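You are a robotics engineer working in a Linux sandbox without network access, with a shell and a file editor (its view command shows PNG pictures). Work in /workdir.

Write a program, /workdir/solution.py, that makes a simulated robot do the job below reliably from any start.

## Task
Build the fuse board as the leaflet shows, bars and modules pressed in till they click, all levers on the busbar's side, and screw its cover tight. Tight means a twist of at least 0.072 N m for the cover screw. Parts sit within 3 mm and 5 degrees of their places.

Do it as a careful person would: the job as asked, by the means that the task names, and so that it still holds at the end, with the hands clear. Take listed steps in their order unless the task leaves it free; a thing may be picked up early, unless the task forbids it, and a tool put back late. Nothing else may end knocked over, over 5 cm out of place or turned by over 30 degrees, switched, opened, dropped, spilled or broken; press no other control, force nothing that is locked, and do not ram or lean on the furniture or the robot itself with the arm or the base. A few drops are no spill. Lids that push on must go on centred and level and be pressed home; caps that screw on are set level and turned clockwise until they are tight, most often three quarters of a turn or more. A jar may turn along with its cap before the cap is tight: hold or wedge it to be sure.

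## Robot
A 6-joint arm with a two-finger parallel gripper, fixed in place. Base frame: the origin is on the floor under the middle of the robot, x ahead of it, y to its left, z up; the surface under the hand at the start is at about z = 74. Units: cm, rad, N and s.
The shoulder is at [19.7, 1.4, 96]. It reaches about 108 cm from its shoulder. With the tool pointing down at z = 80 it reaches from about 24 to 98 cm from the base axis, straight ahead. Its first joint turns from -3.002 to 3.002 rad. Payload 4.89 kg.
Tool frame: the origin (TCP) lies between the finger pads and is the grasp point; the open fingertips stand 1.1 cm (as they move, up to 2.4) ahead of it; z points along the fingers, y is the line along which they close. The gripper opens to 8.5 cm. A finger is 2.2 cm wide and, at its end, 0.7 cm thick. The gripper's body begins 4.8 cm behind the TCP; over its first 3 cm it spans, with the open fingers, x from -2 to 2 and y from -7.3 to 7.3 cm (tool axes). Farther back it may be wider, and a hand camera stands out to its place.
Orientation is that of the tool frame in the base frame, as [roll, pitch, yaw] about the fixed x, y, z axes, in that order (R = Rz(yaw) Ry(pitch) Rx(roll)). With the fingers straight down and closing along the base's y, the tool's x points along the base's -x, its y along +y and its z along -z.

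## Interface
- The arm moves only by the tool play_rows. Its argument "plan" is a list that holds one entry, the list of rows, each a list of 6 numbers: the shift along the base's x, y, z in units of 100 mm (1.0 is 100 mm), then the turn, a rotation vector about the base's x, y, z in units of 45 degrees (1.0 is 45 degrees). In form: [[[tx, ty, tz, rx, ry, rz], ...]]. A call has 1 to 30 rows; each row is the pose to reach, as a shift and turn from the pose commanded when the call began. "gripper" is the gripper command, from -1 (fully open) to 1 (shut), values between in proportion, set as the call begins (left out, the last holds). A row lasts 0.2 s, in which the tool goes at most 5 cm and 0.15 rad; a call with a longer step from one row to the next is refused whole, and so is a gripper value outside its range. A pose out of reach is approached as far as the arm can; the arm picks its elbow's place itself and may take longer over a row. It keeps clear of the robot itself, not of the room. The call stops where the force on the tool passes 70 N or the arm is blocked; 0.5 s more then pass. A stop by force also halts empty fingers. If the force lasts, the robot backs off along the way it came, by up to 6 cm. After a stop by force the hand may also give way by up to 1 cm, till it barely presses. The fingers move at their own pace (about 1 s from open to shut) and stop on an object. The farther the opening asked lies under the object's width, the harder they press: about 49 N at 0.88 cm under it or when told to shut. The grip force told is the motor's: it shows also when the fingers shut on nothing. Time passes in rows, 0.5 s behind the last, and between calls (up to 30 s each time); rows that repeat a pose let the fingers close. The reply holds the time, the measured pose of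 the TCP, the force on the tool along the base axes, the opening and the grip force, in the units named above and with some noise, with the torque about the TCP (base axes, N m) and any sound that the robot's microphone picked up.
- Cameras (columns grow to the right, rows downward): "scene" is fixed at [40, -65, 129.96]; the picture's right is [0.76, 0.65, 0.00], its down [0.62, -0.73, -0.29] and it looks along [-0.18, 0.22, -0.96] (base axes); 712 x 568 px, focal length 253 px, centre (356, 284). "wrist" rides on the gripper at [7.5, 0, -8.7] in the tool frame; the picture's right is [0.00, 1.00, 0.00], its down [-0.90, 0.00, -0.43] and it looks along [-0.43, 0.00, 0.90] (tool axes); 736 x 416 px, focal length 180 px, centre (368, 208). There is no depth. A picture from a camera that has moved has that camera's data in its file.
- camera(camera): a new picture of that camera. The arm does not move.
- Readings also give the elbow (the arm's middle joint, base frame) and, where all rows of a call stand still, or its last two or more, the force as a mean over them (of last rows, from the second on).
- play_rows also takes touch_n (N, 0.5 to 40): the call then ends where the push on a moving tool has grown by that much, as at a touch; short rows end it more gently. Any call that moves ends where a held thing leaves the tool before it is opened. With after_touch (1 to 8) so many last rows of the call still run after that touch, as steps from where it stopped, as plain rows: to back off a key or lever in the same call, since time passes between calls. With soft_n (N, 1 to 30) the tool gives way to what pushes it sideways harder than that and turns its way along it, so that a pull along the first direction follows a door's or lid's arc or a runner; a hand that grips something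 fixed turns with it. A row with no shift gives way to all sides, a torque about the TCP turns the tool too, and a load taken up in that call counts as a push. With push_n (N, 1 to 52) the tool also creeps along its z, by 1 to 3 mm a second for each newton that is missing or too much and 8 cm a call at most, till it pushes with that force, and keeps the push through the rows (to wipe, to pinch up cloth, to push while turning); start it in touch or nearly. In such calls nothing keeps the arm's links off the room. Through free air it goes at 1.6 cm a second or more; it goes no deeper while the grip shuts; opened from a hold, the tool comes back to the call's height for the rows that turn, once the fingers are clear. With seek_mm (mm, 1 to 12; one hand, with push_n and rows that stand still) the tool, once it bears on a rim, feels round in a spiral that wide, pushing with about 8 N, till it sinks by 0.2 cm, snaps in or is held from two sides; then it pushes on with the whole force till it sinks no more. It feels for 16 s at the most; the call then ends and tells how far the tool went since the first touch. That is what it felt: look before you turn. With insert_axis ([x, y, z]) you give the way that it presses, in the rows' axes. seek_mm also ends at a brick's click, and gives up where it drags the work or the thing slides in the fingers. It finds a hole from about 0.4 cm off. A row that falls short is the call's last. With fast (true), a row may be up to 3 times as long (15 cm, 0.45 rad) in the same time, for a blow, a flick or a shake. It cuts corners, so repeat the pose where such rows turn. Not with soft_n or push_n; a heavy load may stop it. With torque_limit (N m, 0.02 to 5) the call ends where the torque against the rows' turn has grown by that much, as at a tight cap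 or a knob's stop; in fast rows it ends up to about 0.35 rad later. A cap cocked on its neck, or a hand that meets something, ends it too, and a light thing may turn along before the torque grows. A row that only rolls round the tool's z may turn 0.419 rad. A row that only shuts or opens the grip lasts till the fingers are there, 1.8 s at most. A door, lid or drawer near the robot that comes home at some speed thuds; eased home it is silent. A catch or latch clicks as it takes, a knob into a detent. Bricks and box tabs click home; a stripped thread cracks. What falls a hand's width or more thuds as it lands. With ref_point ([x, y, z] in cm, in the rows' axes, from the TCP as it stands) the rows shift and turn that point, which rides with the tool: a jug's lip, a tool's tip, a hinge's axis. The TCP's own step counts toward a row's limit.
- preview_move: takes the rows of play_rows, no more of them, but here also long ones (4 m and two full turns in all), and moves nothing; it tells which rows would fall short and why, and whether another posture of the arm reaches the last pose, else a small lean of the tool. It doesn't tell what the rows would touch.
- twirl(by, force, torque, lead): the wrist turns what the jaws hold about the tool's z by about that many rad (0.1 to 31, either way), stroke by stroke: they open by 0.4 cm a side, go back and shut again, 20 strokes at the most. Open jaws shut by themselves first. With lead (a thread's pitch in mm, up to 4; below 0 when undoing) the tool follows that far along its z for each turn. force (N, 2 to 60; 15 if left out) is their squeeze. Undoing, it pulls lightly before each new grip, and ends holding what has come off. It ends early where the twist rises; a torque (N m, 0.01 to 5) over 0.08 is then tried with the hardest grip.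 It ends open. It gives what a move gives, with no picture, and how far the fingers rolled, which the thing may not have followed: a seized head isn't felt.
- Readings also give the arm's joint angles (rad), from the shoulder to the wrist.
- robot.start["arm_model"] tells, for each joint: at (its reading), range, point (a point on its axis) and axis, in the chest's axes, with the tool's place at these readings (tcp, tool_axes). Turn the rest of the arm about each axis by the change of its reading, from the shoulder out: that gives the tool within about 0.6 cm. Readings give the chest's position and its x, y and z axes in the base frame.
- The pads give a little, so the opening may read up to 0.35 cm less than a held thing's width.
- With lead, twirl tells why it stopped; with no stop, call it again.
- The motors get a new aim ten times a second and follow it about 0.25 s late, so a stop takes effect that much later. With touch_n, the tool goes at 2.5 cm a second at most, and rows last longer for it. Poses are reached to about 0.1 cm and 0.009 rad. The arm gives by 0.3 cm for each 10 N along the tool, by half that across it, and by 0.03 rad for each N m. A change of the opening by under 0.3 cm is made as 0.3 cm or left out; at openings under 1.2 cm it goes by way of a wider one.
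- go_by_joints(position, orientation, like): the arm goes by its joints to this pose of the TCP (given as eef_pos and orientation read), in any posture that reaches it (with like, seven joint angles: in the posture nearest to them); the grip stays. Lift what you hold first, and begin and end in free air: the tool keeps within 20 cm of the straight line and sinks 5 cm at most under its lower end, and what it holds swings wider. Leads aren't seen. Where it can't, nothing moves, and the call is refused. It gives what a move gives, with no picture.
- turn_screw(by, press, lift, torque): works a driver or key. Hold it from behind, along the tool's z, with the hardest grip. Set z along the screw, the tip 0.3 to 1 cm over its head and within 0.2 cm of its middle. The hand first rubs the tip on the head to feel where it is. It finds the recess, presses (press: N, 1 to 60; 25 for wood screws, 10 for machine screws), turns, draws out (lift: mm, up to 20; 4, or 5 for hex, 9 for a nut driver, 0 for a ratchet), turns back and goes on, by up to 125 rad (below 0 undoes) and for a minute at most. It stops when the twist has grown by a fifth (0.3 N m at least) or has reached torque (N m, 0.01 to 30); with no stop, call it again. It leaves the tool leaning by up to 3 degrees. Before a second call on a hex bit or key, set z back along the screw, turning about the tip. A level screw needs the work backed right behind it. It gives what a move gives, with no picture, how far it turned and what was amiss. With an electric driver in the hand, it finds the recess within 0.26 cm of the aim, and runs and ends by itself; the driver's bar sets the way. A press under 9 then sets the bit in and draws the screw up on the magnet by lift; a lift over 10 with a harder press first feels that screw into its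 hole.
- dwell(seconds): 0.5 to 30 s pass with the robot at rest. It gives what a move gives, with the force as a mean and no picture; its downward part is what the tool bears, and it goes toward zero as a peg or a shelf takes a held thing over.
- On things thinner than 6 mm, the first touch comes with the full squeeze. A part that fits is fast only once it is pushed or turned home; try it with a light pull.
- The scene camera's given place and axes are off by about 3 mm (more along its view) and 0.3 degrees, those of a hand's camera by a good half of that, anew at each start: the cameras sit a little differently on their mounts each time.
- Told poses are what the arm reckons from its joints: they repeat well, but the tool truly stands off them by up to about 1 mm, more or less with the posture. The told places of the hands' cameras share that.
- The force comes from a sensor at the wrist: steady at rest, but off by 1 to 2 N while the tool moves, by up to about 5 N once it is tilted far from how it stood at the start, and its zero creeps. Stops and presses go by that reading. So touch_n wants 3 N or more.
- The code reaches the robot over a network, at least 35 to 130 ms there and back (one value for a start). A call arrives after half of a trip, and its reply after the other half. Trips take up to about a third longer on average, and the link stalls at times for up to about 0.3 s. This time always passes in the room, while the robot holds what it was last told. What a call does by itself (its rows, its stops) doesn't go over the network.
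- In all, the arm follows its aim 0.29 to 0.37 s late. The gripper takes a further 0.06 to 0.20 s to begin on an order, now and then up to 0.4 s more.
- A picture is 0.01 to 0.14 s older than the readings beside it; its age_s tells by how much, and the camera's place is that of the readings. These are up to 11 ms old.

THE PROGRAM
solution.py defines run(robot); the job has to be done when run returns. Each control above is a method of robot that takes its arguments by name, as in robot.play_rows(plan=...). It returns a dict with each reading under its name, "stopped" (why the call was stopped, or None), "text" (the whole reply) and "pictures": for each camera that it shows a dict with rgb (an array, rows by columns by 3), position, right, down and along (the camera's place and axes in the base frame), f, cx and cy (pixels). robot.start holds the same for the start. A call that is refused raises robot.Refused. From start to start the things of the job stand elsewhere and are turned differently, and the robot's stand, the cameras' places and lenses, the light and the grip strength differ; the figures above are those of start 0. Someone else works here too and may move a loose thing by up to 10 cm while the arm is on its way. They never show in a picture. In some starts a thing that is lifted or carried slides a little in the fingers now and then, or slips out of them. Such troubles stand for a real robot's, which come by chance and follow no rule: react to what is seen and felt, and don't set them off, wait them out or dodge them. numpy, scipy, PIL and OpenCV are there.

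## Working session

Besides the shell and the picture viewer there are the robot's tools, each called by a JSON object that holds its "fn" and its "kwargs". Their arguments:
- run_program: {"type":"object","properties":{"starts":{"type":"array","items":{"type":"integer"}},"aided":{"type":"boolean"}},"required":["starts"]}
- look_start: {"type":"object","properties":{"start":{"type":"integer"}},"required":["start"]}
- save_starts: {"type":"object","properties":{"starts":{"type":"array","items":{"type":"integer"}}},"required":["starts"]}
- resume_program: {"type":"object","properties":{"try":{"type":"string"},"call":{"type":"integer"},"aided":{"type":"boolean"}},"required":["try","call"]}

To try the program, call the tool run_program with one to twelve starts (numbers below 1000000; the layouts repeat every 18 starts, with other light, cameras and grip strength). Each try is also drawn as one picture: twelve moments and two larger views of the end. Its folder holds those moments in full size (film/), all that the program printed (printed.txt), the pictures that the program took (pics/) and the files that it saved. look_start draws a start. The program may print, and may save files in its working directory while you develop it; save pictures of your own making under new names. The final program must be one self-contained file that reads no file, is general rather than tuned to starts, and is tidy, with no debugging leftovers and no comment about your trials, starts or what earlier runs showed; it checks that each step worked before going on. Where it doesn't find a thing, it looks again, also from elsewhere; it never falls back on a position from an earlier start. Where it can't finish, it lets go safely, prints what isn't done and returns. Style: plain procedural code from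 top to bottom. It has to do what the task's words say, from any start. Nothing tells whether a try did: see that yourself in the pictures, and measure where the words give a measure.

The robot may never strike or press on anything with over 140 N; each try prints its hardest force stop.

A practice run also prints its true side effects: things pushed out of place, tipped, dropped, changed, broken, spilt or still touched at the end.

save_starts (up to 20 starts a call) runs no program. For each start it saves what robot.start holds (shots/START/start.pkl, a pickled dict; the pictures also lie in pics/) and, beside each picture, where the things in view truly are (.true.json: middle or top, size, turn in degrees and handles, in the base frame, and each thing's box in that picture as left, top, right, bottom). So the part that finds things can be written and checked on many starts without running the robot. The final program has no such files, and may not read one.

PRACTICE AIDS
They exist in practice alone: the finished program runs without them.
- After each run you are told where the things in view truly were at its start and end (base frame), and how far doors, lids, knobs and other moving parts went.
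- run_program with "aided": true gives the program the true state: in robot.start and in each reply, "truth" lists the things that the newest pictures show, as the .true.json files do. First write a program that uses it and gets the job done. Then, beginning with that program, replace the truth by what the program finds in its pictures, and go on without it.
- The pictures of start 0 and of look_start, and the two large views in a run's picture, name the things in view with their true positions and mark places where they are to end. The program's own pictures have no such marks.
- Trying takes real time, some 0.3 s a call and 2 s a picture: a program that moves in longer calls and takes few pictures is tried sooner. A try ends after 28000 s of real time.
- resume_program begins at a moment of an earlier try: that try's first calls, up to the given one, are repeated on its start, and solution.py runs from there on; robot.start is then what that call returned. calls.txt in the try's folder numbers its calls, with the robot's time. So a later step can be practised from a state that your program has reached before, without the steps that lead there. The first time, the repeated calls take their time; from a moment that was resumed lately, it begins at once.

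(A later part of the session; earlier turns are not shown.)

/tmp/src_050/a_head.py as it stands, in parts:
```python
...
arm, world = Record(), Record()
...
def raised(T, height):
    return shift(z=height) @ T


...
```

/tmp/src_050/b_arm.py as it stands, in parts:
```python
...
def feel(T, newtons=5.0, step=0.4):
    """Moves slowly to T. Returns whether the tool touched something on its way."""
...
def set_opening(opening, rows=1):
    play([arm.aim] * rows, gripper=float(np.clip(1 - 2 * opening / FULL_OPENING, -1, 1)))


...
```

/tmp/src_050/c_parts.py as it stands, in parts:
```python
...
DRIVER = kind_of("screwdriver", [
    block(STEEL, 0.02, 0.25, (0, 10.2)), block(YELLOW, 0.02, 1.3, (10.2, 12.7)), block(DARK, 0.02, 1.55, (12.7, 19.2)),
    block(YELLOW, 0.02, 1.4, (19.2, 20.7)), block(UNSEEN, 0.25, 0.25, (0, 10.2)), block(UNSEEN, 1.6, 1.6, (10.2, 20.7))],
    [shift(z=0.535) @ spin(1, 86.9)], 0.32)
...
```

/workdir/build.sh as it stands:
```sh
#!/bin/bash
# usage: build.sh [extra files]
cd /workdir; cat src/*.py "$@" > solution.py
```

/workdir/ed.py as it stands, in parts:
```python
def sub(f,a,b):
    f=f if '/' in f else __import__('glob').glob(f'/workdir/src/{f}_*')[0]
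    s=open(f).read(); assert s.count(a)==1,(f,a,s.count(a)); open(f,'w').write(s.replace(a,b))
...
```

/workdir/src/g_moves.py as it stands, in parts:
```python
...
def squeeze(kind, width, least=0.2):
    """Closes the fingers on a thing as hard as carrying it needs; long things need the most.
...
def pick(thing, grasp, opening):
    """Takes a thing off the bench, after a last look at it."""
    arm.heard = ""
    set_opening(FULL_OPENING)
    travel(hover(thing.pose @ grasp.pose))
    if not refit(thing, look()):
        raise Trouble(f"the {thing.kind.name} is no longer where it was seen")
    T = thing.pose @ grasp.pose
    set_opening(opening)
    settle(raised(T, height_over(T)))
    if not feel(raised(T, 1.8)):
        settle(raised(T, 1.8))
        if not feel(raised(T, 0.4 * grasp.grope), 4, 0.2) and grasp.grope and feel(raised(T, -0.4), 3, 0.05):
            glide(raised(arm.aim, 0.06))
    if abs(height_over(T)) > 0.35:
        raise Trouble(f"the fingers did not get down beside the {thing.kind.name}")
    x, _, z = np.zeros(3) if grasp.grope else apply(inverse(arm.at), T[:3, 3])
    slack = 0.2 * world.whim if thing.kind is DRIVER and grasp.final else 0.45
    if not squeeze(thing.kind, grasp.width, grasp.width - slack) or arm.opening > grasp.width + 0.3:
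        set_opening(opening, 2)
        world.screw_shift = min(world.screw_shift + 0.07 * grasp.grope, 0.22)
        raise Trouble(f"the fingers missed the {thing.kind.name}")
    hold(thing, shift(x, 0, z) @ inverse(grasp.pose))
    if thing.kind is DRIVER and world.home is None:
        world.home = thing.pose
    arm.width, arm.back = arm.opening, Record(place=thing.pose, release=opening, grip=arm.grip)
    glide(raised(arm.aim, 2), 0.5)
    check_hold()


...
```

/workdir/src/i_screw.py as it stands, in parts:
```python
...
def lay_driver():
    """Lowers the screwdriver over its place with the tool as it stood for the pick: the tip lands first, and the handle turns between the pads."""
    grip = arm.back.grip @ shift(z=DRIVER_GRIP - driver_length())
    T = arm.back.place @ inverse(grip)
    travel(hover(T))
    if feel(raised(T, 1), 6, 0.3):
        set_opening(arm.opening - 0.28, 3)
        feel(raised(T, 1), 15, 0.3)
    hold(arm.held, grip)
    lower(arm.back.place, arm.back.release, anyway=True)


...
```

```bash
cd /workdir && echo == 144; grep -n "screwdriver\|find_tip\|swivel\|TROUBLE" runs/051_start144/log.txt | grep -v " find \|neighb" | sed 's/  */ /g; s/^[0-9]*://' | cut -c1-140 | head -60; echo == 139;  grep -B12 -A12 "did not meet" runs/051_start139/log.txt | sed 's/  */ /g; s/; the comm.*//' | cut -c1-140 | head -40
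```

```text
== 144
 37 confirm screwdriver True view 16 [ 75.46 -19.01 74.54] yaw 48.9 up [-1. 0. 0.05] 
 224 confirm screwdriver True view 51 [ 75.49 -18.96 74.54] yaw 48.9 up [-1. 0. 0.05] 
 224 plan screwdriver last False w 3.26 back [-1. 0. 0.] open 4.9/4.9 to [92.16 -8.06 74.54] yaw -120.0 up [-1. 0. 0.05] q [-0.4 1. 1. 2. 1.
 227 refit screwdriver True 0.57 view 52 moved [ 0.08 -0.06] 0.5 
 234 pick screwdriver w 3.37 grip 44.7
 248 confirm screwdriver True view 54 [92.6 -8.39 74.54] yaw -121.4 up [-1. 0. 0.05] 
 248 plan screwdriver last True w 3.26 back [-0.52 0. 0.86] open 4.9/4.9 to [ 68.71 -44.68 84.7 ] yaw -54.3 up [0. 0. 1.] q [-0.8 0.5 1.5 2.
 252 refit screwdriver True 0.48 view 55 moved [ 0.07 -0.04] 0.2 
 259 pick screwdriver w 3.32 grip 48.2
 276 find_tip tip [ 8.62 -0.11 16. ] lean 30.6 len 16.92 w 3.25 view 56
 295 find_tip tip [ 0.08 -0.07 18.12] lean 0.3 len 16.67 w 3.2 view 56
 295 swivel tip [ 0.08 -0.07 18.12] lean 0.3 len 16.67 w 3.2 view 56
 297 lay_driver TROUBLE the screwdriver slipped
 308 confirm screwdriver True view 59 [ 93.5 -12.32 74.54] yaw -102.7 up [-1. 0. 0.05] 
 308 find_again screwdriver True astray False [ 5. -38.1 1.1] tilt 87
 313 confirm screwdriver True view 61 [ 93.38 -12.43 74.54] yaw -102.8 up [-1. 0. 0.05] 
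 313 plan screwdriver last False w 3.26 back [-0.97 0. 0.26] open 4.9/4.9 to [92.16 -8.06 74.54] yaw -120.0 up [-1. 0. 0.05] q [-0.5 1. 1.1 
 317 refit screwdriver True 0.54 view 62 moved [-0.09 0.02] 0.4 
 324 pick screwdriver w 2.96 grip 47.7
 337 confirm screwdriver True view 64 [92.49 -7.74 74.54] yaw -120.2 up [-1. 0. 0.05] 
 337 plan screwdriver last True w 3.26 back [-0.52 0. 0.86] open 4.9/4.9 to [ 57.66 -52.62 84.7 ] yaw -54.2 up [0. 0. 1.] q [-1. 0.4 1.7 2.6
 341 refit screwdriver True 0.52 view 65 moved [ 0.15 -0.09] 0.7 
 348 pick TROUBLE the fingers missed the screwdriver
 353 confirm screwdriver True view 67 [92.3 -8.08 74.54] yaw -119.8 up [-1. 0. 0.05] 
 353 plan screwdriver last True w 3.26 back [-0.52 0. 0.86] open 4.9/4.9 to [ 68.71 -44.68 84.7 ] yaw -54.3 up [0. 0. 1.] q [-0.8 0.5 1.5 2.
 357 refit screwdriver True 0.54 view 68 moved [ 0.09 -0.05] 0.6 
 364 pick TROUBLE the fingers missed the screwdriver
 369 confirm screwdriver True view 70 [92.38 -7.73 74.54] yaw -119.4 up [-1. 0. 0.05] 
 369 plan screwdriver last True w 3.26 back [-0.52 0. 0.86] open 4.9/4.9 to [ 68.71 -44.67 84.7 ] yaw -54.2 up [0. 0. 1.] q [-0.8 0.5 1.5 2.
 373 refit screwdriver True 0.56 view 71 moved [ 0.13 -0.08] 0.7 
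 380 pick TROUBLE the fingers missed the screwdriver
 385 confirm screwdriver True view 73 [92.15 -8. 74.54] yaw -118.9 up [-1. 0. 0.05] 
 385 plan screwdriver last True w 3.26 back [-0.52 0. 0.86] open 4.9/4.9 to [ 57.68 -52.62 84.7 ] yaw -54.2 up [0. 0. 1.] q [-1. 0.4 1.7 2.6
 388 refit screwdriver True 0.59 view 74 moved [ 0.04 -0.02] 0.4 
 396 pick TROUBLE the fingers missed the screwdriver
 401 confirm screwdriver True view 76 [92.14 -7.97 74.54] yaw -118.6 up [-1. 0. 0.05] 
 401 plan screwdriver last True w 3.26 back [-0.52 0. 0.86] open 4.9/4.9 to [ 57.65 -52.61 84.7 ] yaw -54.2 up [0. 0. 1.] q [-1. 0.4 1.7 2.6
 404 refit screwdriver True 0.54 view 77 moved [ 0.08 -0.04] 0.5 
 412 pick screwdriver w 2.99 grip 53.2
 427 find_tip tip [ 8.66 -0.21 16.18] lean 30.5 len 17.06 w 2.99 view 78
 448 find_tip tip [ 0.28 -0.1 18.34] lean 1.0 len 16.86 w 2.99 view 78
 448 swivel tip [ 0.28 -0.1 18.34] lean 1.0 len 16.86 w 2.99 view 78
 463 confirm screwdriver True view 79 [92.26 -7.99 74.54] yaw -119.0 up [-1. 0. 0.05] 
 467 confirm screwdriver True view 81 [92.16 -8.18 74.54] yaw -118.9 up [-1. 0. 0.05] 
 467 plan screwdriver last True w 3.26 back [-0.52 0. 0.86] open 4.9/4.9 to [ 68.7 -44.64 84.7 ] yaw -54.3 up [0. 0. 1.] q [-0.8 0.5 1.5 2.5
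 471 refit screwdriver True 0.5 view 82 moved [ 0.1 -0.05] 0.3 
 478 pick TROUBLE the fingers missed the screwdriver
 483 confirm screwdriver True view 84 [92.13 -8.2 74.54] yaw -118.3 up [-1. 0. 0.05] 
 483 plan screwdriver last True w 3.26 back [-0.52 0. 0.86] open 4.9/4.9 to [ 57.66 -52.6 84.7 ] yaw -54.2 up [0. 0. 1.] q [-1. 0.4 1.7 2.6 
 487 refit screwdriver True 0.52 view 85 moved [ 0.11 -0.06] 0.6 
 494 pick TROUBLE the fingers missed the screwdriver
 499 confirm screwdriver True view 87 [91.97 -8.25 74.54] yaw -117.7 up [-1. 0. 0.05] 
 499 plan screwdriver last True w 3.26 back [-0.52 0. 0.86] open 4.9/4.9 to [ 57.66 -52.62 84.7 ] yaw -54.3 up [0. 0. 1.] q [-1. 0.4 1.7 2.6
 502 refit screwdriver True 0.51 view 88 moved [ 0.03 -0.02] 0.3 
 510 pick TROUBLE the fingers missed the screwdriver
 515 confirm screwdriver True view 90 [92. -8.06 74.54] yaw -117.2 up [-1. 0. 0.05] 
 515 plan screwdriver last True w 3.26 back [-0.52 0. 0.86] open 4.9/4.9 to [ 68.69 -44.65 84.7 ] yaw -54.2 up [0. 0. 1.] q [-0.8 0.5 1.5 2.
 518 refit screwdriver True 0.57 view 91 moved [ 0.11 -0.06] 0.6 
 526 pick TROUBLE the fingers missed the screwdriver
 531 confirm screwdriver True view 93 [91.81 -8.12 74.54] yaw -116.4 up [-1. 0. 0.05] 
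== 139
 426 touch 2.67 over aim; z 25.37 F [0.3 0.9 1.7]
 427 find_tip tip [ 8.44 0.02 16.05] lean 30.0 len 16.87 w 3.36 view 82
 429 touch 2.48 over aim; z 25.8 F [0.2 0.4 1.6]
 437 touch 2.49 over aim; z 25.08 F [0.5 0.8 0.4]
 440 touch 2.5 over aim; z 25.09 F [0.7 0.4 0.5]
 443 touch 2.5 over aim; z 25.09 F [0.2 0.2 0.8]
 447 touch 2.5 over aim; z 25.09 F [0.5 0.7 0.1]
 448 find_tip tip [ 0.12 0.02 18.01] lean 0.4 len 16.56 w 3.25 view 82
 448 swivel tip [ 0.12 0.02 18.01] lean 0.4 len 16.56 w 3.25 view 82
 450 touch 2.48 over aim; z 25.07 F [0.8 1.5 0.9]
 456 find case [(0.72, [72.9, -10.9])]
 456 album 1 True [0.72, 0.72] view 83 moved [0.06 0.06] 0.2 err [-0.14 0.08 0. ] tyaw -42.0 tilt 0
 460 find_tip TROUBLE the screwdriver did not meet the cover
 460 swivel TROUBLE the screwdriver did not meet the cover
 467 touch 0.3 over aim; z 2.08 F [ 1.7 -0.9 2.3]
 472 lay_driver done
 473 recover done
 475 find case [(0.64, [72.9, -11.0])]
 475 album 1 True [0.77, 0.77] view 84 moved [-0. -0.1] 0.0 err [-0.14 -0.02 0. ] tyaw -42.0 tilt 0
 477 find screwdriver [(0.58, [60.2, -45.2])]
 477 confirm screwdriver True view 85 [ 60.2 -45.17 74.54] yaw -120.3 up [-1. 0. 0.05] 
 477 neighbours [0.57, 0.9] 
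 477 plan screwdriver last True w 3.26 back [-0.52 0. 0.86] open 4.9/4.9 to [77.38 -5.94 84.7 ] yaw -41.7 up [0. 0. 1.] q [-0.2 0.4 1.6 2.5 
 480 refit screwdriver True 0.49 view 86 moved [-0.01 0.01] 0.1 
 488 pick screwdriver w 3.36 grip 33.9
 490 find case [(0.73, [72.8, -11.0])]
```

```bash
cd /workdir && grep -h "find_tip tip" runs/051_start1{37,42,48}/log.txt | sed 's/  */ /g' | awk '{for(i=1;i<=NF;i++) if($i=="len") printf "%s/%s ", $(i-1),$(i+1)}'; echo; for f in $(grep -l "pick screwdriver w \(2\.\|3\.[012]\)" runs/04[5-9]_*/log.txt runs/05*/log.txt); do echo == $f; grep -B4 -A60 "pick screwdriver w \(2\.\|3\.[012]\)" $f | grep "plan screwd\|pick screwd\|find_tip\|TROUBLE\|left the\|put done\|screw turned" | sed 's/  */ /g; s/; the comm.*//; s/ open .*//' | cut -c1-110 | head -12; done
```

```text
30.7/16.94 0.0/16.64 30.7/16.92 0.5/16.61 -0.9/16.23 30.5/16.91 0.3/16.83 30.1/16.93 0.6/16.71 -0.8/16.47 30.6/16.88 -0.1/16.63 30.5/16.89 0.2/16.60 -1.2/16.30 
== runs/046_start123/log.txt
1382 plan screwdriver last True w 3.26 back [-1. 0. 0.]
1392 pick screwdriver w 3.0 grip 39.3
1404 put done
== runs/048_start130/log.txt
1640 plan screwdriver last False w 3.26 back [-1. 0. 0.]
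1650 pick screwdriver w 2.95 grip 34.3
1660 put done
1662 plan screwdriver last True w 3.26 back [-0.52 0. 0.86]
1665 pick TROUBLE the screwdriver is no longer where it was seen
1665 tighten TROUBLE the screwdriver is no longer where it was seen
1694 plan screwdriver last True w 3.26 back [-0.52 0. 0.86]
1706 pick screwdriver w 3.04 grip 34.2
1727 screw turned 12.671 twist -0.03 tip [11.79 0.09 8.6 ] None real 3313
1731 screw turned 1.065 twist 0.00 tip [11.83 0.21 8.61] None real 3412
1734 screw turned 0.0 twist 0.04 tip [11.81 -0.34 8.59] the bit has found no recess real 3486
1780 screw turned 16.72 twist -0.01 tip [11.82 -0.09 8.79] None real 3669
== runs/050_start137/log.txt
1227 plan screwdriver last True w 3.26 back [-0.52 0. 0.86]
1238 pick screwdriver w 3.2 grip 48.7
1256 find_tip tip [ 6.990e+00 -1.000e-02 1.679e+01] lean 24.5 len 16.85 w 3.2 view 214
1275 find_tip tip [ 0.17 0.05 18.55] lean 0.6 len 17.10 w 3.2 view 214
1280 screw turned 5.986 twist -0.03 tip [11.67 -0.24 8.71] None real 2632
1283 screw turned 0.524 twist -0.02 tip [11.77 -0.22 8.57] None real 2749
1286 screw turned 7.906 twist 0.00 tip [11.81 -0.34 8.52] None real 2820
1289 screw turned 0.89 twist -0.02 tip [12.01 -0.37 8.82] None real 2919
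1293 screw turned 11.921 twist -0.22 tip [11.71 0.3 8.57] the twist has grown real 3029
1321 find_tip tip [ 0.63 0.07 19.33] lean 2.0 len 17.89 w 3.2 view 215
1351 find_tip tip [ 0.28 -0.02 19.58] lean 0.9 len 18.14 w 3.2 view 215
1357 screw turned 7.889 twist -0.01 tip [-11.46 -0.14 8.95] None real 3291
== runs/050_start139/log.txt
1310 plan screwdriver last True w 3.26 back [-0.52 0. 0.86]
1321 pick screwdriver w 2.9 grip 22.0
1338 find_tip tip [ 6.51 0.43 16.43] lean 23.5 len 16.34 w 2.87 view 210
1344 . [ 68.27 -16.05 98.89] F [ 0. 1.3 -0.5] w 2.48 stopped in row 14: the held thing left the tool
1344 swivel TROUBLE the screwdriver slipped out of the fingers
1344 drive TROUBLE the screwdriver slipped out of the fingers
1344 tighten TROUBLE the screwdriver slipped out of the fingers
1370 . [ 73.35 -34.02 77.77] F [0. 1.3 1.61] w 0.0 stopped in row 3: the held thing left the tool
1371 pinch TROUBLE the fingers missed the screwdriver
1371 rescue TROUBLE the fingers missed the screwdriver
1371 tighten TROUBLE the fingers missed the screwdriver
1398 pinch TROUBLE the fingers missed the screwdriver
== runs/051_start144/log.txt
 324 pick screwdriver w 2.96 grip 47.7
 335 put done
 337 plan screwdriver last True w 3.26 back [-0.52 0. 0.86]
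 348 pick TROUBLE the fingers missed the screwdriver
 353 plan screwdriver last True w 3.26 back [-0.52 0. 0.86]
 364 pick TROUBLE the fingers missed the screwdriver
 412 pick screwdriver w 2.99 grip 53.2
 427 find_tip tip [ 8.66 -0.21 16.18] lean 30.5 len 17.06 w 2.99 view 78
 448 find_tip tip [ 0.28 -0.1 18.34] lean 1.0 len 16.86 w 2.99 view 78
 550 plan screwdriver last True w 3.26 back [-0.52 0. 0.86]
 561 pick screwdriver w 2.99 grip 52.6
 578 find_tip tip [ 8.51 -0.11 15.85] lean 30.6 len 16.70 w 2.99 view 98
```

```bash
cd /workdir && cat > /tmp/e3.py <<'EOF'
import sys; sys.path.insert(0,'/workdir')
from ed import *
sub('g','''    slack = 0.2 * world.whim if thing.kind is DRIVER and grasp.final else 0.45
    if not squeeze(thing.kind, grasp.width, grasp.width - slack) or''','''    if not squeeze(thing.kind, grasp.width, grasp.width - 0.45) or''')
sub('i','''    if feel(raised(T, 1), 6, 0.3):
        set_opening(arm.opening - 0.28, 3)
        feel(raised(T, 1), 15, 0.3)
''','''    if feel(raised(T, 0.2), 6, 0.3):
        set_opening(arm.opening - 0.28, 3)
        feel(raised(T, 0.2), 15, 0.3)
''')
EOF
python3 /tmp/e3.py; grep -n "picture_case" -A22 src/ee_stray.py | sed -n 1,5p; cat src/ee_stray.py | sed -n '/^def picture_case/,$p'
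```

```text
195:def picture_case():
196-    """Keeps views of the case as it is now, to tell later what has fallen into it."""
197-    set_opening(FULL_OPENING)
198-    views = views_round(world.case.pose[:3, 3])
199-    if not refit_case(views):
def picture_case():
    """Keeps views of the case as it is now, to tell later what has fallen into it."""
    set_opening(FULL_OPENING)
    views = views_round(world.case.pose[:3, 3])
    if not refit_case(views):
        locate(world.case)
        views = views_round(world.case.pose[:3, 3])
    for view in views:
        view.case = world.case.pose
    world.album = views


def is_twin(kind, T, views):
    """Whether the views show a module at T with the lever of another kind of the same shape."""
    points = apply(T, [(x, -0.96, 7.4) for x in (-0.4, 0, 0.4)])
    for twins in ({MAIN_SWITCH: RED, LEAKAGE_SWITCH: YELLOW}, {ORANGE_BREAKER: ORANGE, BLUE_BREAKER: BLUE, GREEN_BREAKER: GREEN}):
        if kind in twins:
            shades = {k: sum(sample(view.shades[colour], project(view, points)).mean() for view in views) for k, colour in twins.items()}
            return max(shades.values()) > shades[kind] + 80
    return False


def take_as_found(thing, T):
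    """Notes that a thing lies at T, more exactly where that is one of its rests. It is not believed where the fingers have twice
    found nothing, nor is a screw on the open bench, unless it stands on its head or a close look bears it out."""
    kind, place = thing.kind, apply(T, thing.kind.middle)
    rests = [rest for rest in kind.rests if abs(place[2] - world.bench - apply(rest, kind.middle)[2]) < 0.5]
    if any(kind is SCREW or np.allclose(abs(T[2, :3]), abs(rest[2, :3]), atol=0.14) for rest in rests) and confirm(thing, T):
        return True
    if kind is SCREW and T[2, 2] > -0.9 and gap(moved(T, kind.bulk), obstacles(thing)) > 0.6:
        return False
    if sum(np.linalg.norm(place - miss) < 0.5 * kind.radius for miss in world.misses) > 1:
        return False
    thing.pose = T
    return True


def seek_any_pose(thing, clues, low, high, least):
    """Looks for a thing, however it lies, between two corners of the bench. Returns whether it was found.
    The screwdriver is too long to show whole in most views, so a doubtful spot is looked at anew."""
    kind, others = thing.kind, obstacles(thing)
    for _ in range(4):
        T, score = any_pose(kind, thing.pose, clues, np.r_[low, world.bench], np.r_[high, world.bench + 12], others)
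        if kind is DRIVER and 0.03 < score < 0.2:
            place = apply(T, kind.middle)
            closer = [clues_in(view, obstacles(thing)) for view in views_round(place, 32)] or clues
            again = any_pose(kind, T, closer, np.r_[place[:2] - 8, world.bench], np.r_[place[:2] + 8, world.bench + 12], others)
            T, score = again if again[1] > score else (T, score)
        if score <= least:
            break
        if not is_twin(kind, T, [clue.view for clue in clues]) and take_as_found(thing, T):
            return True
        others = np.vstack([others, moved(T, kind.bulk)])
    return False


def seek_in_case(thing, least=0.13):
    """Takes the kept views of the case once more, and looks for the thing in what has changed."""
    case = world.case
    set_opening(FULL_OPENING)
    for _ in range(2):
        known = case.pose
        pairs = [(look_from([known @ inverse(before.case) @ before.tool]), before) for before in world.album]
        pairs = [pair for pair in pairs if pair[0]]
        if not refit_case([view for view, _ in pairs]):
            confirm(case, known) or seek_nearby(case)
        if distance(known, case.pose) < 0.3 and degrees_between(known, case.pose) < 1:
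            break
    clues = [clues_in(view, obstacles(thing), before) for view, before in pairs]
    return bool(clues) and seek_any_pose(thing, clues, case.pose[:2, 3] - 22, case.pose[:2, 3] + 22, least)


def seek_on_bench(thing, place, least=0.13):
    """Looks from all sides for a thing that lies near a place in any way."""
    views = views_round(np.r_[place[:2], world.bench])
    mark_gone(views, np.r_[place[:2], world.bench])
    clues = [clues_in(view, obstacles(thing)) for view in views]
    return bool(clues) and seek_any_pose(thing, clues, place[:2] - 16, place[:2] + 16, least)


def seek_odd_spots(thing):
    """Looks closely at the spots where the last views of the whole bench show something that is not known."""
    clues, (low, high) = [clues_in(view, obstacles(thing)) for view in world.views[1:]], bench_bounds(0)
    places = likely_places(thing.kind, clues, np.r_[low, world.bench], np.r_[high, world.bench + 4], 400)
    for _ in range(4):
        if len(places):
            near = np.linalg.norm(places - places[:, None], axis=2) < 6
            place = places[near[near.sum(1).argmax()]].mean(0)
            if seek_on_bench(thing, place):
                return True
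            places = places[np.linalg.norm(places - place, axis=1) > 14]
    return False


def find_again(thing):
    """Looks ever more widely for a thing that is not where it was. It stays off the list of things if it isn't found."""
    forget(thing)
    place = middle_of(thing)
    by_case = (abs(apply(inverse(world.case.pose), place)[:2]) < (20, 17)).all()
    found = (by_case and seek_in_case(thing) or seek_nearby(thing) or seek_on_bench(thing, place) or not by_case and seek_in_case(thing)
             or seek_everywhere(thing) or seek_odd_spots(thing) or seek_in_case(thing, 0.05))
    world.things, world.views, world.misses = world.things + [thing] * bool(found), [], world.misses * bool(found)
    return found
```

```bash
cd /workdir && ./build.sh exp/trace.py && python3 -c "import solution"
```

```text
(no output)
```

{"fn": "run_program", "kwargs": {"starts": [150,151,152,153,154,155,156,157,158,159], "aided": true}}

```text
start 150: the program ran to its end; ended at 5607 s after 1818 calls; force stops 0; side effects: none; picture: runs/052_start150/film.png
truly, at the start (base frame, cm): fuse board case middle [55.9, -52.0, 77.7], turned -141.0 degrees; cable entry middle [50.9, -30.0, 75.7], turned 73.0 degrees; cable entry middle [60.7, -28.5, 75.7], turned 101.0 degrees; fuse board cover middle [88.1, -27.5, 75.3], turned 157.0 degrees; earth bar middle [29.2, -51.8, 74.6], turned -15.0 degrees; neutral bar middle [16.6, -67.0, 74.6], turned 179.0 degrees; busbar middle [40.4, -42.2, 74.6], turned -118.0 degrees; main switch middle [34.4, -60.5, 77.9], turned -133.0 degrees; earth leakage switch middle [17.3, -86.0, 75.8], turned 4.0 degrees; orange lever breaker middle [20.7, -58.5, 77.9], turned -162.0 degrees; orange lever breaker middle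 [47.3, -70.3, 77.9], turned -131.0 degrees; blue lever breaker middle [29.7, -65.2, 77.9], turned -126.0 degrees; blue lever breaker middle [40.9, -79.0, 77.9], turned -136.0 degrees; green lever breaker middle [39.5, -88.7, 77.9], turned -140.0 degrees; green lever breaker middle [27.6, -78.6, 77.9], turned -126.0 degrees; blanking module middle [55.3, -19.7, 74.9], turned 117.0 degrees
truly, at the end (base frame, cm): fuse board case middle [55.9, -52.1, 77.7], turned -141.0 degrees; fuse board cover middle [55.9, -52.1, 81.9], turned -141.0 degrees; main switch middle [49.6, -57.2, 80.4], turned -141.0 degrees; earth leakage switch middle [52.4, -54.9, 80.4], turned -141.0 degrees; orange lever breaker middle [54.5, -53.2, 80.4], turned -141.0 degrees; orange lever breaker middle [55.9, -52.1, 80.4], turned -141.0 degrees; blue lever breaker middle [57.3, -51.0, 80.4], turned -141.0 degrees; blue lever breaker middle [58.7, -49.9, 80.4], turned -141.0 degrees; green lever breaker middle [61.6, -47.6, 80.4], turned -141.0 degrees; green lever breaker middle [60.2, -48.7, 80.4], turned -141.0 degrees; blanking module middle [63.0, -46.5, 80.0], turned -141.0 degrees; cover screw middle [65.1, -44.8, 81.3], turned 73.0 degrees; yellow screwdriver middle [73.2, -12.8, 74.8], turned -139.0 degrees; screw holder middle [67.2, -9.9, 74.6], turned -135.0 degrees
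Trouble: the busbar slipped.
Trouble: the fingers missed the neutral bar.
Trouble: the earth bar slipped.
Trouble: the screwdriver is sliding out of the fingers.
Trouble: the arm was stopped on its way: out of reach.
Trouble: the arm was stopped on its way: out of reach.
Trouble: the arm was stopped on its way: out of reach.
Trouble: the screwdriver is sliding out of the fingers.
Trouble: the screwdriver slipped.
The fuse board is built, its cover is screwed tight, and the screwdriver is back in its place.

start 151: the program ran to its end; ended at 3491 s after 1328 calls; force stops 0; side effects: none; picture: runs/052_start151/film.png
truly, at the start (base frame, cm): fuse board case middle [57.8, -34.9, 77.7], turned -143.0 degrees; cable entry middle [63.7, -8.5, 75.7], turned -113.0 degrees; cable entry middle [50.7, -13.2, 75.7], turned 140.0 degrees; fuse board cover middle [89.2, -7.9, 75.3], turned 38.0 degrees; earth bar middle [27.3, -44.6, 74.6], turned -48.0 degrees; neutral bar middle [13.1, -54.6, 74.6], turned -170.0 degrees; busbar middle [40.2, -24.6, 74.6], turned 50.0 degrees; main switch middle [32.5, -39.8, 77.9], turned -148.0 degrees; earth leakage switch middle [23.8, -71.1, 75.8], turned 88.0 degrees; orange lever breaker middle [27.4, -57.4, 77.9], turned -133.0 degrees; orange lever breaker middle [42.0, -47.5, 77.9], turned -117.0 degrees; blue lever breaker middle [37.3, -49.9, 77.9], turned -127.0 degrees; blue lever breaker middle [49.5, -67.6, 77.9], turned -148.0 degrees; green lever breaker middle [34.8, -67.6, 77.9], turned -103.0 degrees; green lever breaker middle [36.0, -59.4, 77.9], turned -145.0 degrees; blanking module middle [56.5, -5.5, 74.9], turned -2.0 degrees
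truly, at the end (base frame, cm): fuse board case middle [57.8, -34.9, 77.7], turned -143.0 degrees; fuse board cover middle [57.9, -34.9, 81.9], turned -143.0 degrees; main switch middle [51.3, -39.8, 80.4], turned -143.0 degrees; earth leakage switch middle [54.2, -37.6, 80.4], turned -143.0 degrees; orange lever breaker middle [57.8, -34.9, 80.4], turned -143.0 degrees; orange lever breaker middle [56.4, -36.0, 80.4], turned -143.0 degrees; blue lever breaker middle [59.2, -33.8, 80.4], turned -143.0 degrees; blue lever breaker middle [60.7, -32.7, 80.4], turned -143.0 degrees; green lever breaker middle [63.5, -30.6, 80.4], turned -143.0 degrees; green lever breaker middle [62.1, -31.7, 80.4], turned -143.0 degrees; blanking module middle [65.0, -29.5, 80.0], turned -143.0 degrees; yellow screwdriver middle [73.5, 2.2, 75.5], turned -135.0 degrees; screw holder middle [70.7, 7.8, 74.6], turned -135.0 degrees
Trouble: the fingers did not get down beside the busbar.
Trouble: the neutral bar slipped.
Trouble: the orange lever breaker slipped.
The fuse board is built, its cover is screwed tight, and the screwdriver is back in its place.

start 152: the program ran to its end; ended at 2173 s after 971 calls; force stops 0; side effects: none; picture: runs/052_start152/film.png
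truly, at the start (base frame, cm): fuse board case middle [57.7, -45.4, 77.7], turned -138.0 degrees; cable entry middle [65.3, -19.1, 75.7], turned -123.0 degrees; cable entry middle [69.1, -9.2, 75.7], turned -122.0 degrees; fuse board cover middle [95.1, -20.3, 75.3], turned 125.0 degrees; earth bar middle [21.2, -56.7, 74.6], turned -76.0 degrees; neutral bar middle [36.5, -39.9, 74.6], turned 137.0 degrees; busbar middle [46.7, -34.0, 75.3], turned -124.0 degrees; main switch middle [29.5, -49.5, 75.8], turned -110.0 degrees; earth leakage switch middle [19.7, -71.0, 75.8], turned -130.0 degrees; orange lever breaker middle [28.0, -67.4, 77.9], turned -153.0 degrees; orange lever breaker middle [42.3, -57.2, 77.9], turned -132.0 degrees; blue lever breaker middle [41.5, -66.2, 77.9], turned -135.0 degrees; blue lever breaker middle [43.2, -83.7, 77.9], turned -131.0 degrees; green lever breaker middle [41.9, -74.5, 77.9], turned -157.0 degrees; green lever breaker middle [30.8, -63.2, 77.9], turned -135.0 degrees; blanking module middle [81.5, -32.2, 74.9], turned -31.0 degrees
truly, at the end (base frame, cm): fuse board case middle [57.7, -45.5, 77.7], turned -138.0 degrees; cable entry middle [59.8, -56.8, 79.7], turned 43.0 degrees; cable entry middle [68.7, -48.8, 79.7], turned -138.0 degrees; fuse board cover middle [95.1, -20.3, 75.3], turned 125.0 degrees; earth bar middle [66.2, -46.6, 78.5], turned -137.0 degrees; neutral bar middle [57.9, -54.1, 78.5], turned -137.0 degrees; busbar middle [54.7, -39.5, 78.5], turned -138.0 degrees; main switch middle [51.7, -50.9, 80.4], turned -137.0 degrees; earth leakage switch middle [54.3, -48.5, 80.4], turned -137.0 degrees; orange lever breaker middle [57.7, -45.5, 80.4], turned -138.0 degrees; orange lever breaker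 middle [56.3, -46.7, 80.4], turned -138.0 degrees; blue lever breaker middle [59.0, -44.3, 80.4], turned -137.0 degrees; blue lever breaker middle [60.3, -43.1, 80.4], turned -138.0 degrees; green lever breaker middle [63.0, -40.6, 80.4], turned -138.0 degrees; green lever breaker middle [61.7, -41.9, 80.4], turned -138.0 degrees; blanking module middle [32.1, -62.9, 76.2], turned 120.0 degrees
Trouble: the busbar slipped.
Trouble: the blanking module slipped.
Trouble: the blanking module is no longer where it was seen.
Trouble: the blanking module is no longer where it was seen.
Trouble: the blanking module is no longer where it was seen.
Trouble: the blanking module is no longer where it was seen.
Trouble: the blanking module is no longer where it was seen.
Trouble: the blanking module is no longer where it was seen.
Trouble: the blanking module is no longer where it was seen.
Trouble: the blanking module is no longer where it was seen.
Trouble: the blanking module is no longer where it was seen.
Not done: fitting the blanking module, fitting the cover, fitting the screw, tightening the screws, putting the screwdriver back.

start 153: the program ran to its end; ended at 3263 s after 1176 calls; force stops 0; side effects: none; picture: runs/052_start153/film.png
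truly, at the start (base frame, cm): fuse board case middle [63.3, -44.7, 77.7], turned -138.0 degrees; cable entry middle [60.2, -26.4, 75.7], turned -112.0 degrees; cable entry middle [52.8, -23.9, 75.7], turned 43.0 degrees; fuse board cover middle [85.0, -21.8, 75.3], turned -129.0 degrees; earth bar middle [28.8, -47.6, 74.6], turned -24.0 degrees; neutral bar middle [40.1, -93.4, 74.6], turned 98.0 degrees; busbar middle [42.0, -38.0, 74.6], turned 86.0 degrees; main switch middle [14.8, -68.1, 75.8], turned 15.0 degrees; earth leakage switch middle [20.0, -55.0, 75.8], turned 124.0 degrees; orange lever breaker middle [29.3, -65.6, 77.9], turned -135.0 degrees; orange lever breaker middle [50.4, -61.0, 77.9], turned -139.0 degrees; blue lever breaker middle [35.2, -57.3, 77.9], turned -120.0 degrees; blue lever breaker middle [28.2, -70.9, 77.9], turned -129.0 degrees; green lever breaker middle [38.6, -73.1, 77.9], turned -114.0 degrees; green lever breaker middle [32.4, -61.8, 77.9], turned -137.0 degrees; blanking module middle [62.9, -7.2, 74.9], turned 98.0 degrees
truly, at the end (base frame, cm): fuse board case middle [63.4, -44.7, 77.7], turned -138.0 degrees; fuse board cover middle [63.5, -44.7, 81.9], turned -138.0 degrees; main switch middle [57.4, -50.2, 80.4], turned -138.0 degrees; earth leakage switch middle [60.0, -47.7, 80.4], turned -138.0 degrees; orange lever breaker middle [62.0, -45.9, 80.4], turned -138.0 degrees; orange lever breaker middle [63.4, -44.7, 80.4], turned -138.0 degrees; blue lever breaker middle [64.7, -43.5, 80.4], turned -138.0 degrees; blue lever breaker middle [66.0, -42.3, 80.4], turned -138.0 degrees; green lever breaker middle [68.7, -39.9, 80.4], turned -138.0 degrees; green lever breaker middle [67.4, -41.1, 80.4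], turned -138.0 degrees; blanking module middle [70.0, -38.6, 80.0], turned 42.0 degrees; cover screw middle [72.0, -36.8, 81.3], turned 15.0 degrees; yellow screwdriver middle [77.3, -7.8, 75.5], turned -135.0 degrees; screw holder middle [74.2, -2.8, 74.6], turned -135.0 degrees
The fuse board is built, its cover is screwed tight, and the screwdriver is back in its place.

start 154: the program ran to its end; ended at 522 s after 205 calls; force stops 0; side effects: none; picture: runs/052_start154/film.png
truly, at the start (base frame, cm): fuse board case middle [60.8, -51.4, 77.7], turned -135.0 degrees; cable entry middle [47.9, -38.5, 75.7], turned 27.0 degrees; cable entry middle [62.3, -21.9, 75.7], turned -119.0 degrees; fuse board cover middle [88.6, -28.7, 75.3], turned -149.0 degrees; earth bar middle [32.5, -57.8, 74.6], turned -44.0 degrees; neutral bar middle [17.4, -80.5, 74.6], turned 101.0 degrees; busbar middle [40.0, -37.0, 74.6], turned 46.0 degrees; main switch middle [41.9, -62.4, 77.9], turned -147.0 degrees; earth leakage switch middle [49.4, -84.5, 75.8], turned 163.0 degrees; orange lever breaker middle [27.3, -75.7, 77.9], turned -143.0 degrees; orange lever breaker middle [49.8, -70.4, 77.9], turned -125.0 degrees; blue lever breaker middle [38.0, -66.8, 77.9], turned -140.0 degrees; blue lever breaker middle [27.5, -82.0, 77.9], turned -137.0 degrees; green lever breaker middle [42.1, -86.4, 77.9], turned -130.0 degrees; green lever breaker middle [28.3, -68.9, 77.9], turned -111.0 degrees; blanking module middle [56.4, -30.9, 74.9], turned -118.0 degrees
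truly, at the end (base frame, cm): fuse board case middle [60.8, -51.4, 77.7], turned -135.0 degrees; cable entry middle [47.9, -38.5, 75.7], turned 27.0 degrees; cable entry middle [62.3, -21.9, 75.7], turned -119.0 degrees; fuse board cover middle [88.6, -28.7, 75.3], turned -149.0 degrees; earth bar middle [32.5, -57.8, 74.6], turned -44.0 degrees; neutral bar middle [17.4, -80.5, 74.6], turned 101.0 degrees; busbar middle [40.0, -37.0, 74.6], turned 46.0 degrees; main switch middle [41.9, -62.4, 77.9], turned -147.0 degrees; earth leakage switch middle [49.4, -84.5, 75.8], turned 163.0 degrees; orange lever breaker middle [27.3, -75.7, 77.9], turned -143.0 degrees; orange lever breaker middle [49.8, -70.4, 77.9], turned -125.0 degrees; blue lever breaker middle [38.0, -66.8, 77.9], turned -140.0 degrees; blue lever breaker middle [27.5, -82.0, 77.9], turned -137.0 degrees; green lever breaker middle [42.1, -86.4, 77.9], turned -130.0 degrees; green lever breaker middle [28.3, -68.9, 77.9], turned -111.0 degrees; blanking module middle [56.4, -30.9, 74.9], turned -118.0 degrees
Trouble: the leaflet was not found.
Trouble: the case and the leaflet were not found.
Trouble: the case and the leaflet were not found.
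Trouble: the case and the leaflet were not found.
Trouble: the case and the leaflet were not found.
Trouble: the case and the leaflet were not found.
Trouble: the case and the leaflet were not found.
Trouble: the case and the leaflet were not found.
Trouble: the case and the leaflet were not found.
Trouble: the case and the leaflet were not found.
Not done: finding the parts, fitting the busbar, fitting the neutral bar, fitting the earth bar, fitting the cable entry, fitting the main switch, fitting the earth leakage switch, fitting the orange lever breaker, fitting the blue lever breaker, fitting the green lever breaker, fitting the blanking module, fitting the cover, fitting the screw, tightening the screws, putting the screwdriver back.

start 155: the program ran to its end; ended at 4518 s after 1743 calls; force stops 0; side effects: none; picture: runs/052_start155/film.png
truly, at the start (base frame, cm): fuse board case middle [63.4, -35.5, 77.7], turned -135.0 degrees; cable entry middle [44.9, -30.2, 75.7], turned 119.0 degrees; cable entry middle [94.0, 8.0, 75.7], turned -126.0 degrees; fuse board cover middle [93.4, -17.3, 75.3], turned -143.0 degrees; earth bar middle [40.4, -38.5, 74.6], turned 127.0 degrees; neutral bar middle [33.8, -82.2, 74.6], turned 63.0 degrees; busbar middle [48.4, -49.5, 74.6], turned -63.0 degrees; main switch middle [23.6, -55.5, 75.8], turned -49.0 degrees; earth leakage switch middle [66.8, -57.2, 75.8], turned 117.0 degrees; orange lever breaker middle [34.1, -63.8, 77.9], turned -139.0 degrees; orange lever breaker middle [48.2, -61.2, 77.9], turned -107.0 degrees; blue lever breaker middle [37.6, -50.8, 77.9], turned -118.0 degrees; blue lever breaker middle [41.7, -73.9, 77.9], turned -136.0 degrees; green lever breaker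 middle [45.1, -68.8, 77.9], turned -157.0 degrees; green lever breaker middle [37.0, -57.9, 77.9], turned -137.0 degrees; blanking module middle [59.8, -15.9, 74.9], turned -124.0 degrees
truly, at the end (base frame, cm): fuse board case middle [63.4, -35.5, 77.7], turned -135.0 degrees; fuse board cover middle [63.5, -35.5, 81.9], turned -135.0 degrees; main switch middle [57.7, -41.2, 80.4], turned -135.0 degrees; earth leakage switch middle [60.2, -38.7, 80.4], turned -135.0 degrees; orange lever breaker middle [62.1, -36.8, 80.4], turned -135.0 degrees; orange lever breaker middle [63.4, -35.5, 80.4], turned -135.0 degrees; blue lever breaker middle [64.7, -34.2, 80.4], turned -135.0 degrees; blue lever breaker middle [66.0, -33.0, 80.4], turned -135.0 degrees; green lever breaker middle [67.2, -31.7, 80.4], turned -135.0 degrees; green lever breaker middle [68.5, -30.4, 80.4], turned -135.0 degrees; blanking module middle [69.8, -29.2, 80.0], turned -135.0 degrees; cover screw middle [71.7, -27.3, 81.3], turned 84.0 degrees; yellow screwdriver middle [79.9, -5.9, 75.2], turned -142.0 degrees; screw holder middle [77.8, 0.7, 74.6], turned -135.0 degrees
Trouble: the earth leakage switch slipped.
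Trouble: the orange lever breaker slipped.
Trouble: the blanking module slipped.
Trouble: the screwdriver slipped.
Trouble: the screwdriver is sliding out of the fingers.
Trouble: the screwdriver slipped.
The fuse board is built, its cover is screwed tight, and the screwdriver is back in its place.

start 156: the program ran to its end; ended at 3264 s after 1262 calls; force stops 0; side effects: none; picture: runs/052_start156/film.png
truly, at the start (base frame, cm): fuse board case middle [65.4, -51.3, 77.7], turned 50.0 degrees; cable entry middle [35.5, -46.2, 75.7], turned -178.0 degrees; cable entry middle [64.9, -17.6, 75.7], turned 93.0 degrees; fuse board cover middle [89.6, -27.0, 75.3], turned 134.0 degrees; earth bar middle [22.2, -65.5, 74.6], turned -109.0 degrees; neutral bar middle [44.6, -92.0, 74.6], turned 159.0 degrees; busbar middle [49.5, -42.3, 74.6], turned -143.0 degrees; main switch middle [20.4, -79.7, 75.8], turned 45.0 degrees; earth leakage switch middle [29.3, -55.3, 75.8], turned -172.0 degrees; orange lever breaker middle [29.0, -73.4, 77.9], turned -126.0 degrees; orange lever breaker middle [55.5, -70.9, 77.9], turned -129.0 degrees; blue lever breaker middle [44.0, -70.1, 77.9], turned -147.0 degrees; blue lever breaker middle [50.9, -81.5, 77.9], turned -166.0 degrees; green lever breaker middle [39.6, -80.6, 77.9], turned -138.0 degrees; green lever breaker middle [31.5, -70.3, 77.9], turned -135.0 degrees; blanking module middle [59.3, -26.5, 74.9], turned 139.0 degrees
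truly, at the end (base frame, cm): fuse board case middle [65.4, -51.2, 77.7], turned 50.0 degrees; cable entry middle [61.8, -40.3, 79.7], turned 50.0 degrees; fuse board cover middle [65.4, -51.2, 81.9], turned 50.0 degrees; main switch middle [70.6, -45.1, 80.4], turned 50.0 degrees; earth leakage switch middle [68.3, -47.8, 80.4], turned 50.0 degrees; orange lever breaker middle [66.5, -49.9, 80.4], turned 50.0 degrees; orange lever breaker middle [65.4, -51.2, 80.4], turned 50.0 degrees; blue lever breaker middle [64.2, -52.6, 80.4], turned 50.0 degrees; blue lever breaker middle [63.1, -54.0, 80.4], turned 49.0 degrees; green lever breaker middle [61.9, -55.4, 80.4], turned 50.0 degrees; green lever breaker middle [60.7, -56.7, 80.4], turned 50.0 degrees; blanking module middle [59.6, -58.1, 80.0], turned -130.0 degrees; cover screw middle [73.0, -42.3, 81.3], turned 34.0 degrees; yellow screwdriver middle [75.3, -16.6, 75.5], turned -135.0 degrees; screw holder middle [74.2, -9.9, 74.6], turned -135.0 degrees
Trouble: the fingers missed the neutral bar.
Trouble: the arm was stopped on its way: out of reach.
Trouble: the arm was stopped on its way: out of reach.
Trouble: the arm was stopped on its way: out of reach.
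Trouble: the arm was stopped on its way: out of reach.
The fuse board is built, its cover is screwed tight, and the screwdriver is back in its place.

start 157: the program ran to its end; ended at 6279 s after 2478 calls; force stops 1, the hardest at 70 N; side effects: none; picture: runs/052_start157/film.png
truly, at the start (base frame, cm): fuse board case middle [73.0, -11.0, 77.7], turned -42.0 degrees; cable entry middle [44.5, -16.7, 75.7], turned -26.0 degrees; cable entry middle [48.5, -10.6, 75.7], turned 22.0 degrees; fuse board cover middle [108.6, 9.0, 75.3], turned -140.0 degrees; earth bar middle [63.3, -28.1, 74.6], turned -11.0 degrees; neutral bar middle [32.1, -46.4, 74.6], turned -105.0 degrees; busbar middle [37.8, -13.7, 74.6], turned 43.0 degrees; main switch middle [53.7, -21.9, 75.8], turned 60.0 degrees; earth leakage switch middle [67.2, -56.8, 75.8], turned -113.0 degrees; orange lever breaker middle [31.7, -29.1, 77.9], turned -136.0 degrees; orange lever breaker middle [56.0, -35.3, 77.9], turned -157.0 degrees; blue lever breaker middle [41.2, -23.0, 77.9], turned -153.0 degrees; blue lever breaker middle [48.9, -45.5, 77.9], turned -136.0 degrees; green lever breaker middle [54.1, -41.2, 77.9], turned -129.0 degrees; green lever breaker middle [42.2, -34.8, 77.9], turned -144.0 degrees; blanking module middle [74.4, 14.1, 74.9], turned 50.0 degrees
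truly, at the end (base frame, cm): fuse board case middle [73.1, -11.0, 77.7], turned -42.0 degrees; fuse board cover middle [73.1, -10.9, 81.9], turned -42.0 degrees; main switch middle [79.1, -16.4, 80.4], turned -42.0 degrees; earth leakage switch middle [76.4, -14.0, 80.4], turned -42.0 degrees; orange lever breaker middle [74.4, -12.2, 80.4], turned -42.0 degrees; orange lever breaker middle [73.1, -11.0, 80.4], turned -42.0 degrees; blue lever breaker middle [71.7, -9.8, 80.4], turned -42.0 degrees; blue lever breaker middle [70.4, -8.6, 80.4], turned -42.0 degrees; green lever breaker middle [67.7, -6.1, 80.4], turned -42.0 degrees; green lever breaker middle [69.1, -7.3, 80.4], turned -42.0 degrees; blanking module middle [66.4, -4.9, 80.0], turned 138.0 degrees; screw holder middle [84.9, 29.0, 74.6], turned -135.0 degrees; yellow screwdriver middle [93.9, 24.4, 75.5], turned -150.0 degrees
truly, parts that move: washer 35 drawer slides from 0 (shut) to 117 (open) mm: 0 at the start, 0 to 0 on the way, 0 at the end; plates 75 drawer slides from 0 (shut) to 117 (open) mm: -0 at the start, -0 to -0 on the way, -0 at the end; plugs drawer slides from 0 (shut) to 117 (open) mm: 0 at the start, 0 to 0 on the way, 0 at the end
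Trouble: the cover slipped.
Trouble: the screw slipped.
Trouble: the screw slipped.
Trouble: the screw slipped.
Trouble: the screw slipped.
Trouble: the screw slipped.
Trouble: the screw is no longer where it was seen.
Trouble: the screw slipped.
Trouble: the fingers missed the screw.
Trouble: the fingers missed the screw.
Trouble: the fingers missed the screw.
Trouble: the fingers missed the screw.
Trouble: the arm was stopped on its way: stopped in row 21: the force on the tool passed its limit at 70 N (the readings are from after the stop); the commanded pose is now the measured one.
solution.py:1173: RuntimeWarning: invalid value encountered in divide
  y /= np.linalg.norm(y, axis=-1, keepdims=True)
solution.py:1128: RuntimeWarning: invalid value encountered in cast
  cells = np.clip(np.int32((points - filled.low) / filled.grain), 0, np.int32(filled.cells.shape) - 1)
solution.py:1137: RuntimeWarning: invalid value encountered in cast
  slants = UNSEEN + np.int32(np.arctan2(ways[:, 1], ways[:, 0]) / np.pi * 8 + 8.5) % 8
solution.py:1108: RuntimeWarning: invalid value encountered in cast
  return (np.clip(np.int32(seen[..., 1] * scale + np.float32(view.centre[1] + 0.5)), 0, rows - 1),
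solution.py:1109: RuntimeWarning: invalid value encountered in cast
  np.clip(np.int32(seen[..., 0] * scale + np.float32(view.centre[0] + 0.5)), 0, columns - 1))
Trouble: the screw is no longer where it was seen.
Trouble: the fingers missed the screw.
Trouble: the fingers missed the screw.
Trouble: the screw is no longer where it was seen.
Trouble: the fingers missed the screw.
Not done: fitting the screw, tightening the screws, putting the screwdriver back.

start 158: the program ran to its end; ended at 4902 s after 1828 calls; force stops 2, the hardest at 70 N; side effects: none; picture: runs/052_start158/film.png
truly, at the start (base frame, cm): fuse board case middle [65.4, -34.1, 77.7], turned 135.0 degrees; cable entry middle [35.1, -32.8, 75.7], turned 60.0 degrees; cable entry middle [61.3, -7.1, 75.7], turned -155.0 degrees; fuse board cover middle [87.6, -13.4, 75.3], turned -127.0 degrees; earth bar middle [50.0, -54.0, 74.6], turned -44.0 degrees; neutral bar middle [20.4, -68.5, 74.6], turned -151.0 degrees; busbar middle [41.8, -41.8, 74.6], turned 154.0 degrees; main switch middle [49.9, -69.5, 75.8], turned -52.0 degrees; earth leakage switch middle [28.0, -75.4, 75.8], turned -92.0 degrees; orange lever breaker middle [22.1, -48.8, 77.9], turned -114.0 degrees; orange lever breaker middle [56.8, -49.6, 77.9], turned -144.0 degrees; blue lever breaker middle [42.5, -53.3, 77.9], turned -147.0 degrees; blue lever breaker middle [43.4, -77.4, 77.9], turned -170.0 degrees; green lever breaker middle [39.2, -65.2, 77.9], turned -134.0 degrees; green lever breaker middle [32.3, -47.2, 77.9], turned -116.0 degrees; blanking module middle [55.1, -12.4, 77.5], turned -154.0 degrees
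truly, at the end (base frame, cm): fuse board case middle [65.4, -34.1, 77.7], turned 134.0 degrees; cable entry middle [54.1, -36.6, 79.7], turned 134.0 degrees; cable entry middle [62.5, -45.2, 79.7], turned 134.0 degrees; fuse board cover middle [65.4, -34.1, 81.9], turned 134.0 degrees; main switch middle [59.7, -28.3, 80.4], turned 135.0 degrees; earth leakage switch middle [62.2, -30.8, 80.4], turned 135.0 degrees; orange lever breaker middle [64.1, -32.8, 80.4], turned 135.0 degrees; orange lever breaker middle [65.4, -34.1, 80.4], turned 135.0 degrees; blue lever breaker middle [66.6, -35.3, 80.4], turned 135.0 degrees; blue lever breaker middle [67.9, -36.6, 80.4], turned 135.0 degrees; green lever breaker middle [70.4, -39.2, 80.4], turned 134.0 degrees; green lever breaker middle [69.1, -37.9, 80.4], turned 135.0 degrees; blanking module middle [71.7, -40.5, 80.0], turned 135.0 degrees; yellow screwdriver middle [76.7, -1.2, 75.5], turned -135.0 degrees; screw holder middle [74.2, 4.2, 74.6], turned -135.0 degrees
Trouble: the neutral bar slipped.
Trouble: the cable entry slipped.
Trouble: the cable entry slipped.
Trouble: the earth leakage switch slipped.
Trouble: the earth leakage switch slipped.
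Trouble: the blue lever breaker slipped.
Trouble: a screw did not get tight.
Trouble: the screwdriver is sliding out of the fingers.
Trouble: the screwdriver slipped.
The fuse board is built, its cover is screwed tight, and the screwdriver is back in its place.

start 159: the program did not end by itself; ended at 349 s after 161 calls; force stops 0; side effects: none; picture: runs/052_start159/film.png
truly, at the start (base frame, cm): fuse board case middle [58.9, -32.7, 77.7], turned -133.0 degrees; cable entry middle [66.1, -0.4, 75.7], turned 133.0 degrees; cable entry middle [61.8, -2.8, 75.7], turned 10.0 degrees; fuse board cover middle [84.4, -18.0, 75.3], turned -43.0 degrees; earth bar middle [17.8, -58.3, 74.6], turned 47.0 degrees; neutral bar middle [19.6, -71.7, 74.6], turned -46.0 degrees; busbar middle [30.5, -39.5, 74.6], turned 51.0 degrees; main switch middle [42.3, -46.6, 75.8], turned -43.0 degrees; earth leakage switch middle [53.9, -70.6, 75.8], turned -149.0 degrees; orange lever breaker middle [28.7, -61.7, 77.9], turned -164.0 degrees; orange lever breaker middle [43.4, -58.7, 77.9], turned -147.0 degrees; blue lever breaker middle [36.1, -51.6, 77.9], turned -135.0 degrees; blue lever breaker middle [39.7, -75.4, 77.9], turned -116.0 degrees; green lever breaker middle [38.9, -61.9, 77.9], turned -120.0 degrees; green lever breaker middle [24.7, -52.1, 77.9], turned -171.0 degrees; blanking module middle [58.1, -8.7, 74.9], turned -95.0 degrees
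truly, at the end (base frame, cm): fuse board case middle [58.9, -32.7, 77.7], turned -133.0 degrees; cable entry middle [66.1, -0.4, 75.7], turned 133.0 degrees; cable entry middle [61.8, -2.8, 75.7], turned 10.0 degrees; fuse board cover middle [84.4, -18.0, 75.3], turned -43.0 degrees; earth bar middle [17.8, -58.3, 74.6], turned 47.0 degrees; neutral bar middle [19.6, -71.7, 74.6], turned -46.0 degrees; busbar middle [30.5, -39.5, 74.6], turned 51.0 degrees; main switch middle [42.3, -46.6, 75.8], turned -43.0 degrees; earth leakage switch middle [53.9, -70.6, 75.8], turned -149.0 degrees; orange lever breaker middle [28.7, -61.7, 77.9], turned -164.0 degrees; orange lever breaker middle [43.4, -58.7, 77.9], turned -147.0 degrees; blue lever breaker middle [36.1, -51.6, 77.9], turned -135.0 degrees; blue lever breaker middle [39.7, -75.4, 77.9], turned -116.0 degrees; green lever breaker middle [38.9, -61.9, 77.9], turned -120.0 degrees; green lever breaker middle [24.7, -52.1, 77.9], turned -171.0 degrees; blanking module middle [58.1, -8.7, 74.9], turned -95.0 degrees
Trouble: the case and the leaflet were not found.
Trouble: the case and the leaflet were not found.
Trouble: the case and the leaflet were not found.
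Trouble: the case and the leaflet were not found.
Trouble: the case and the leaflet were not found.
```

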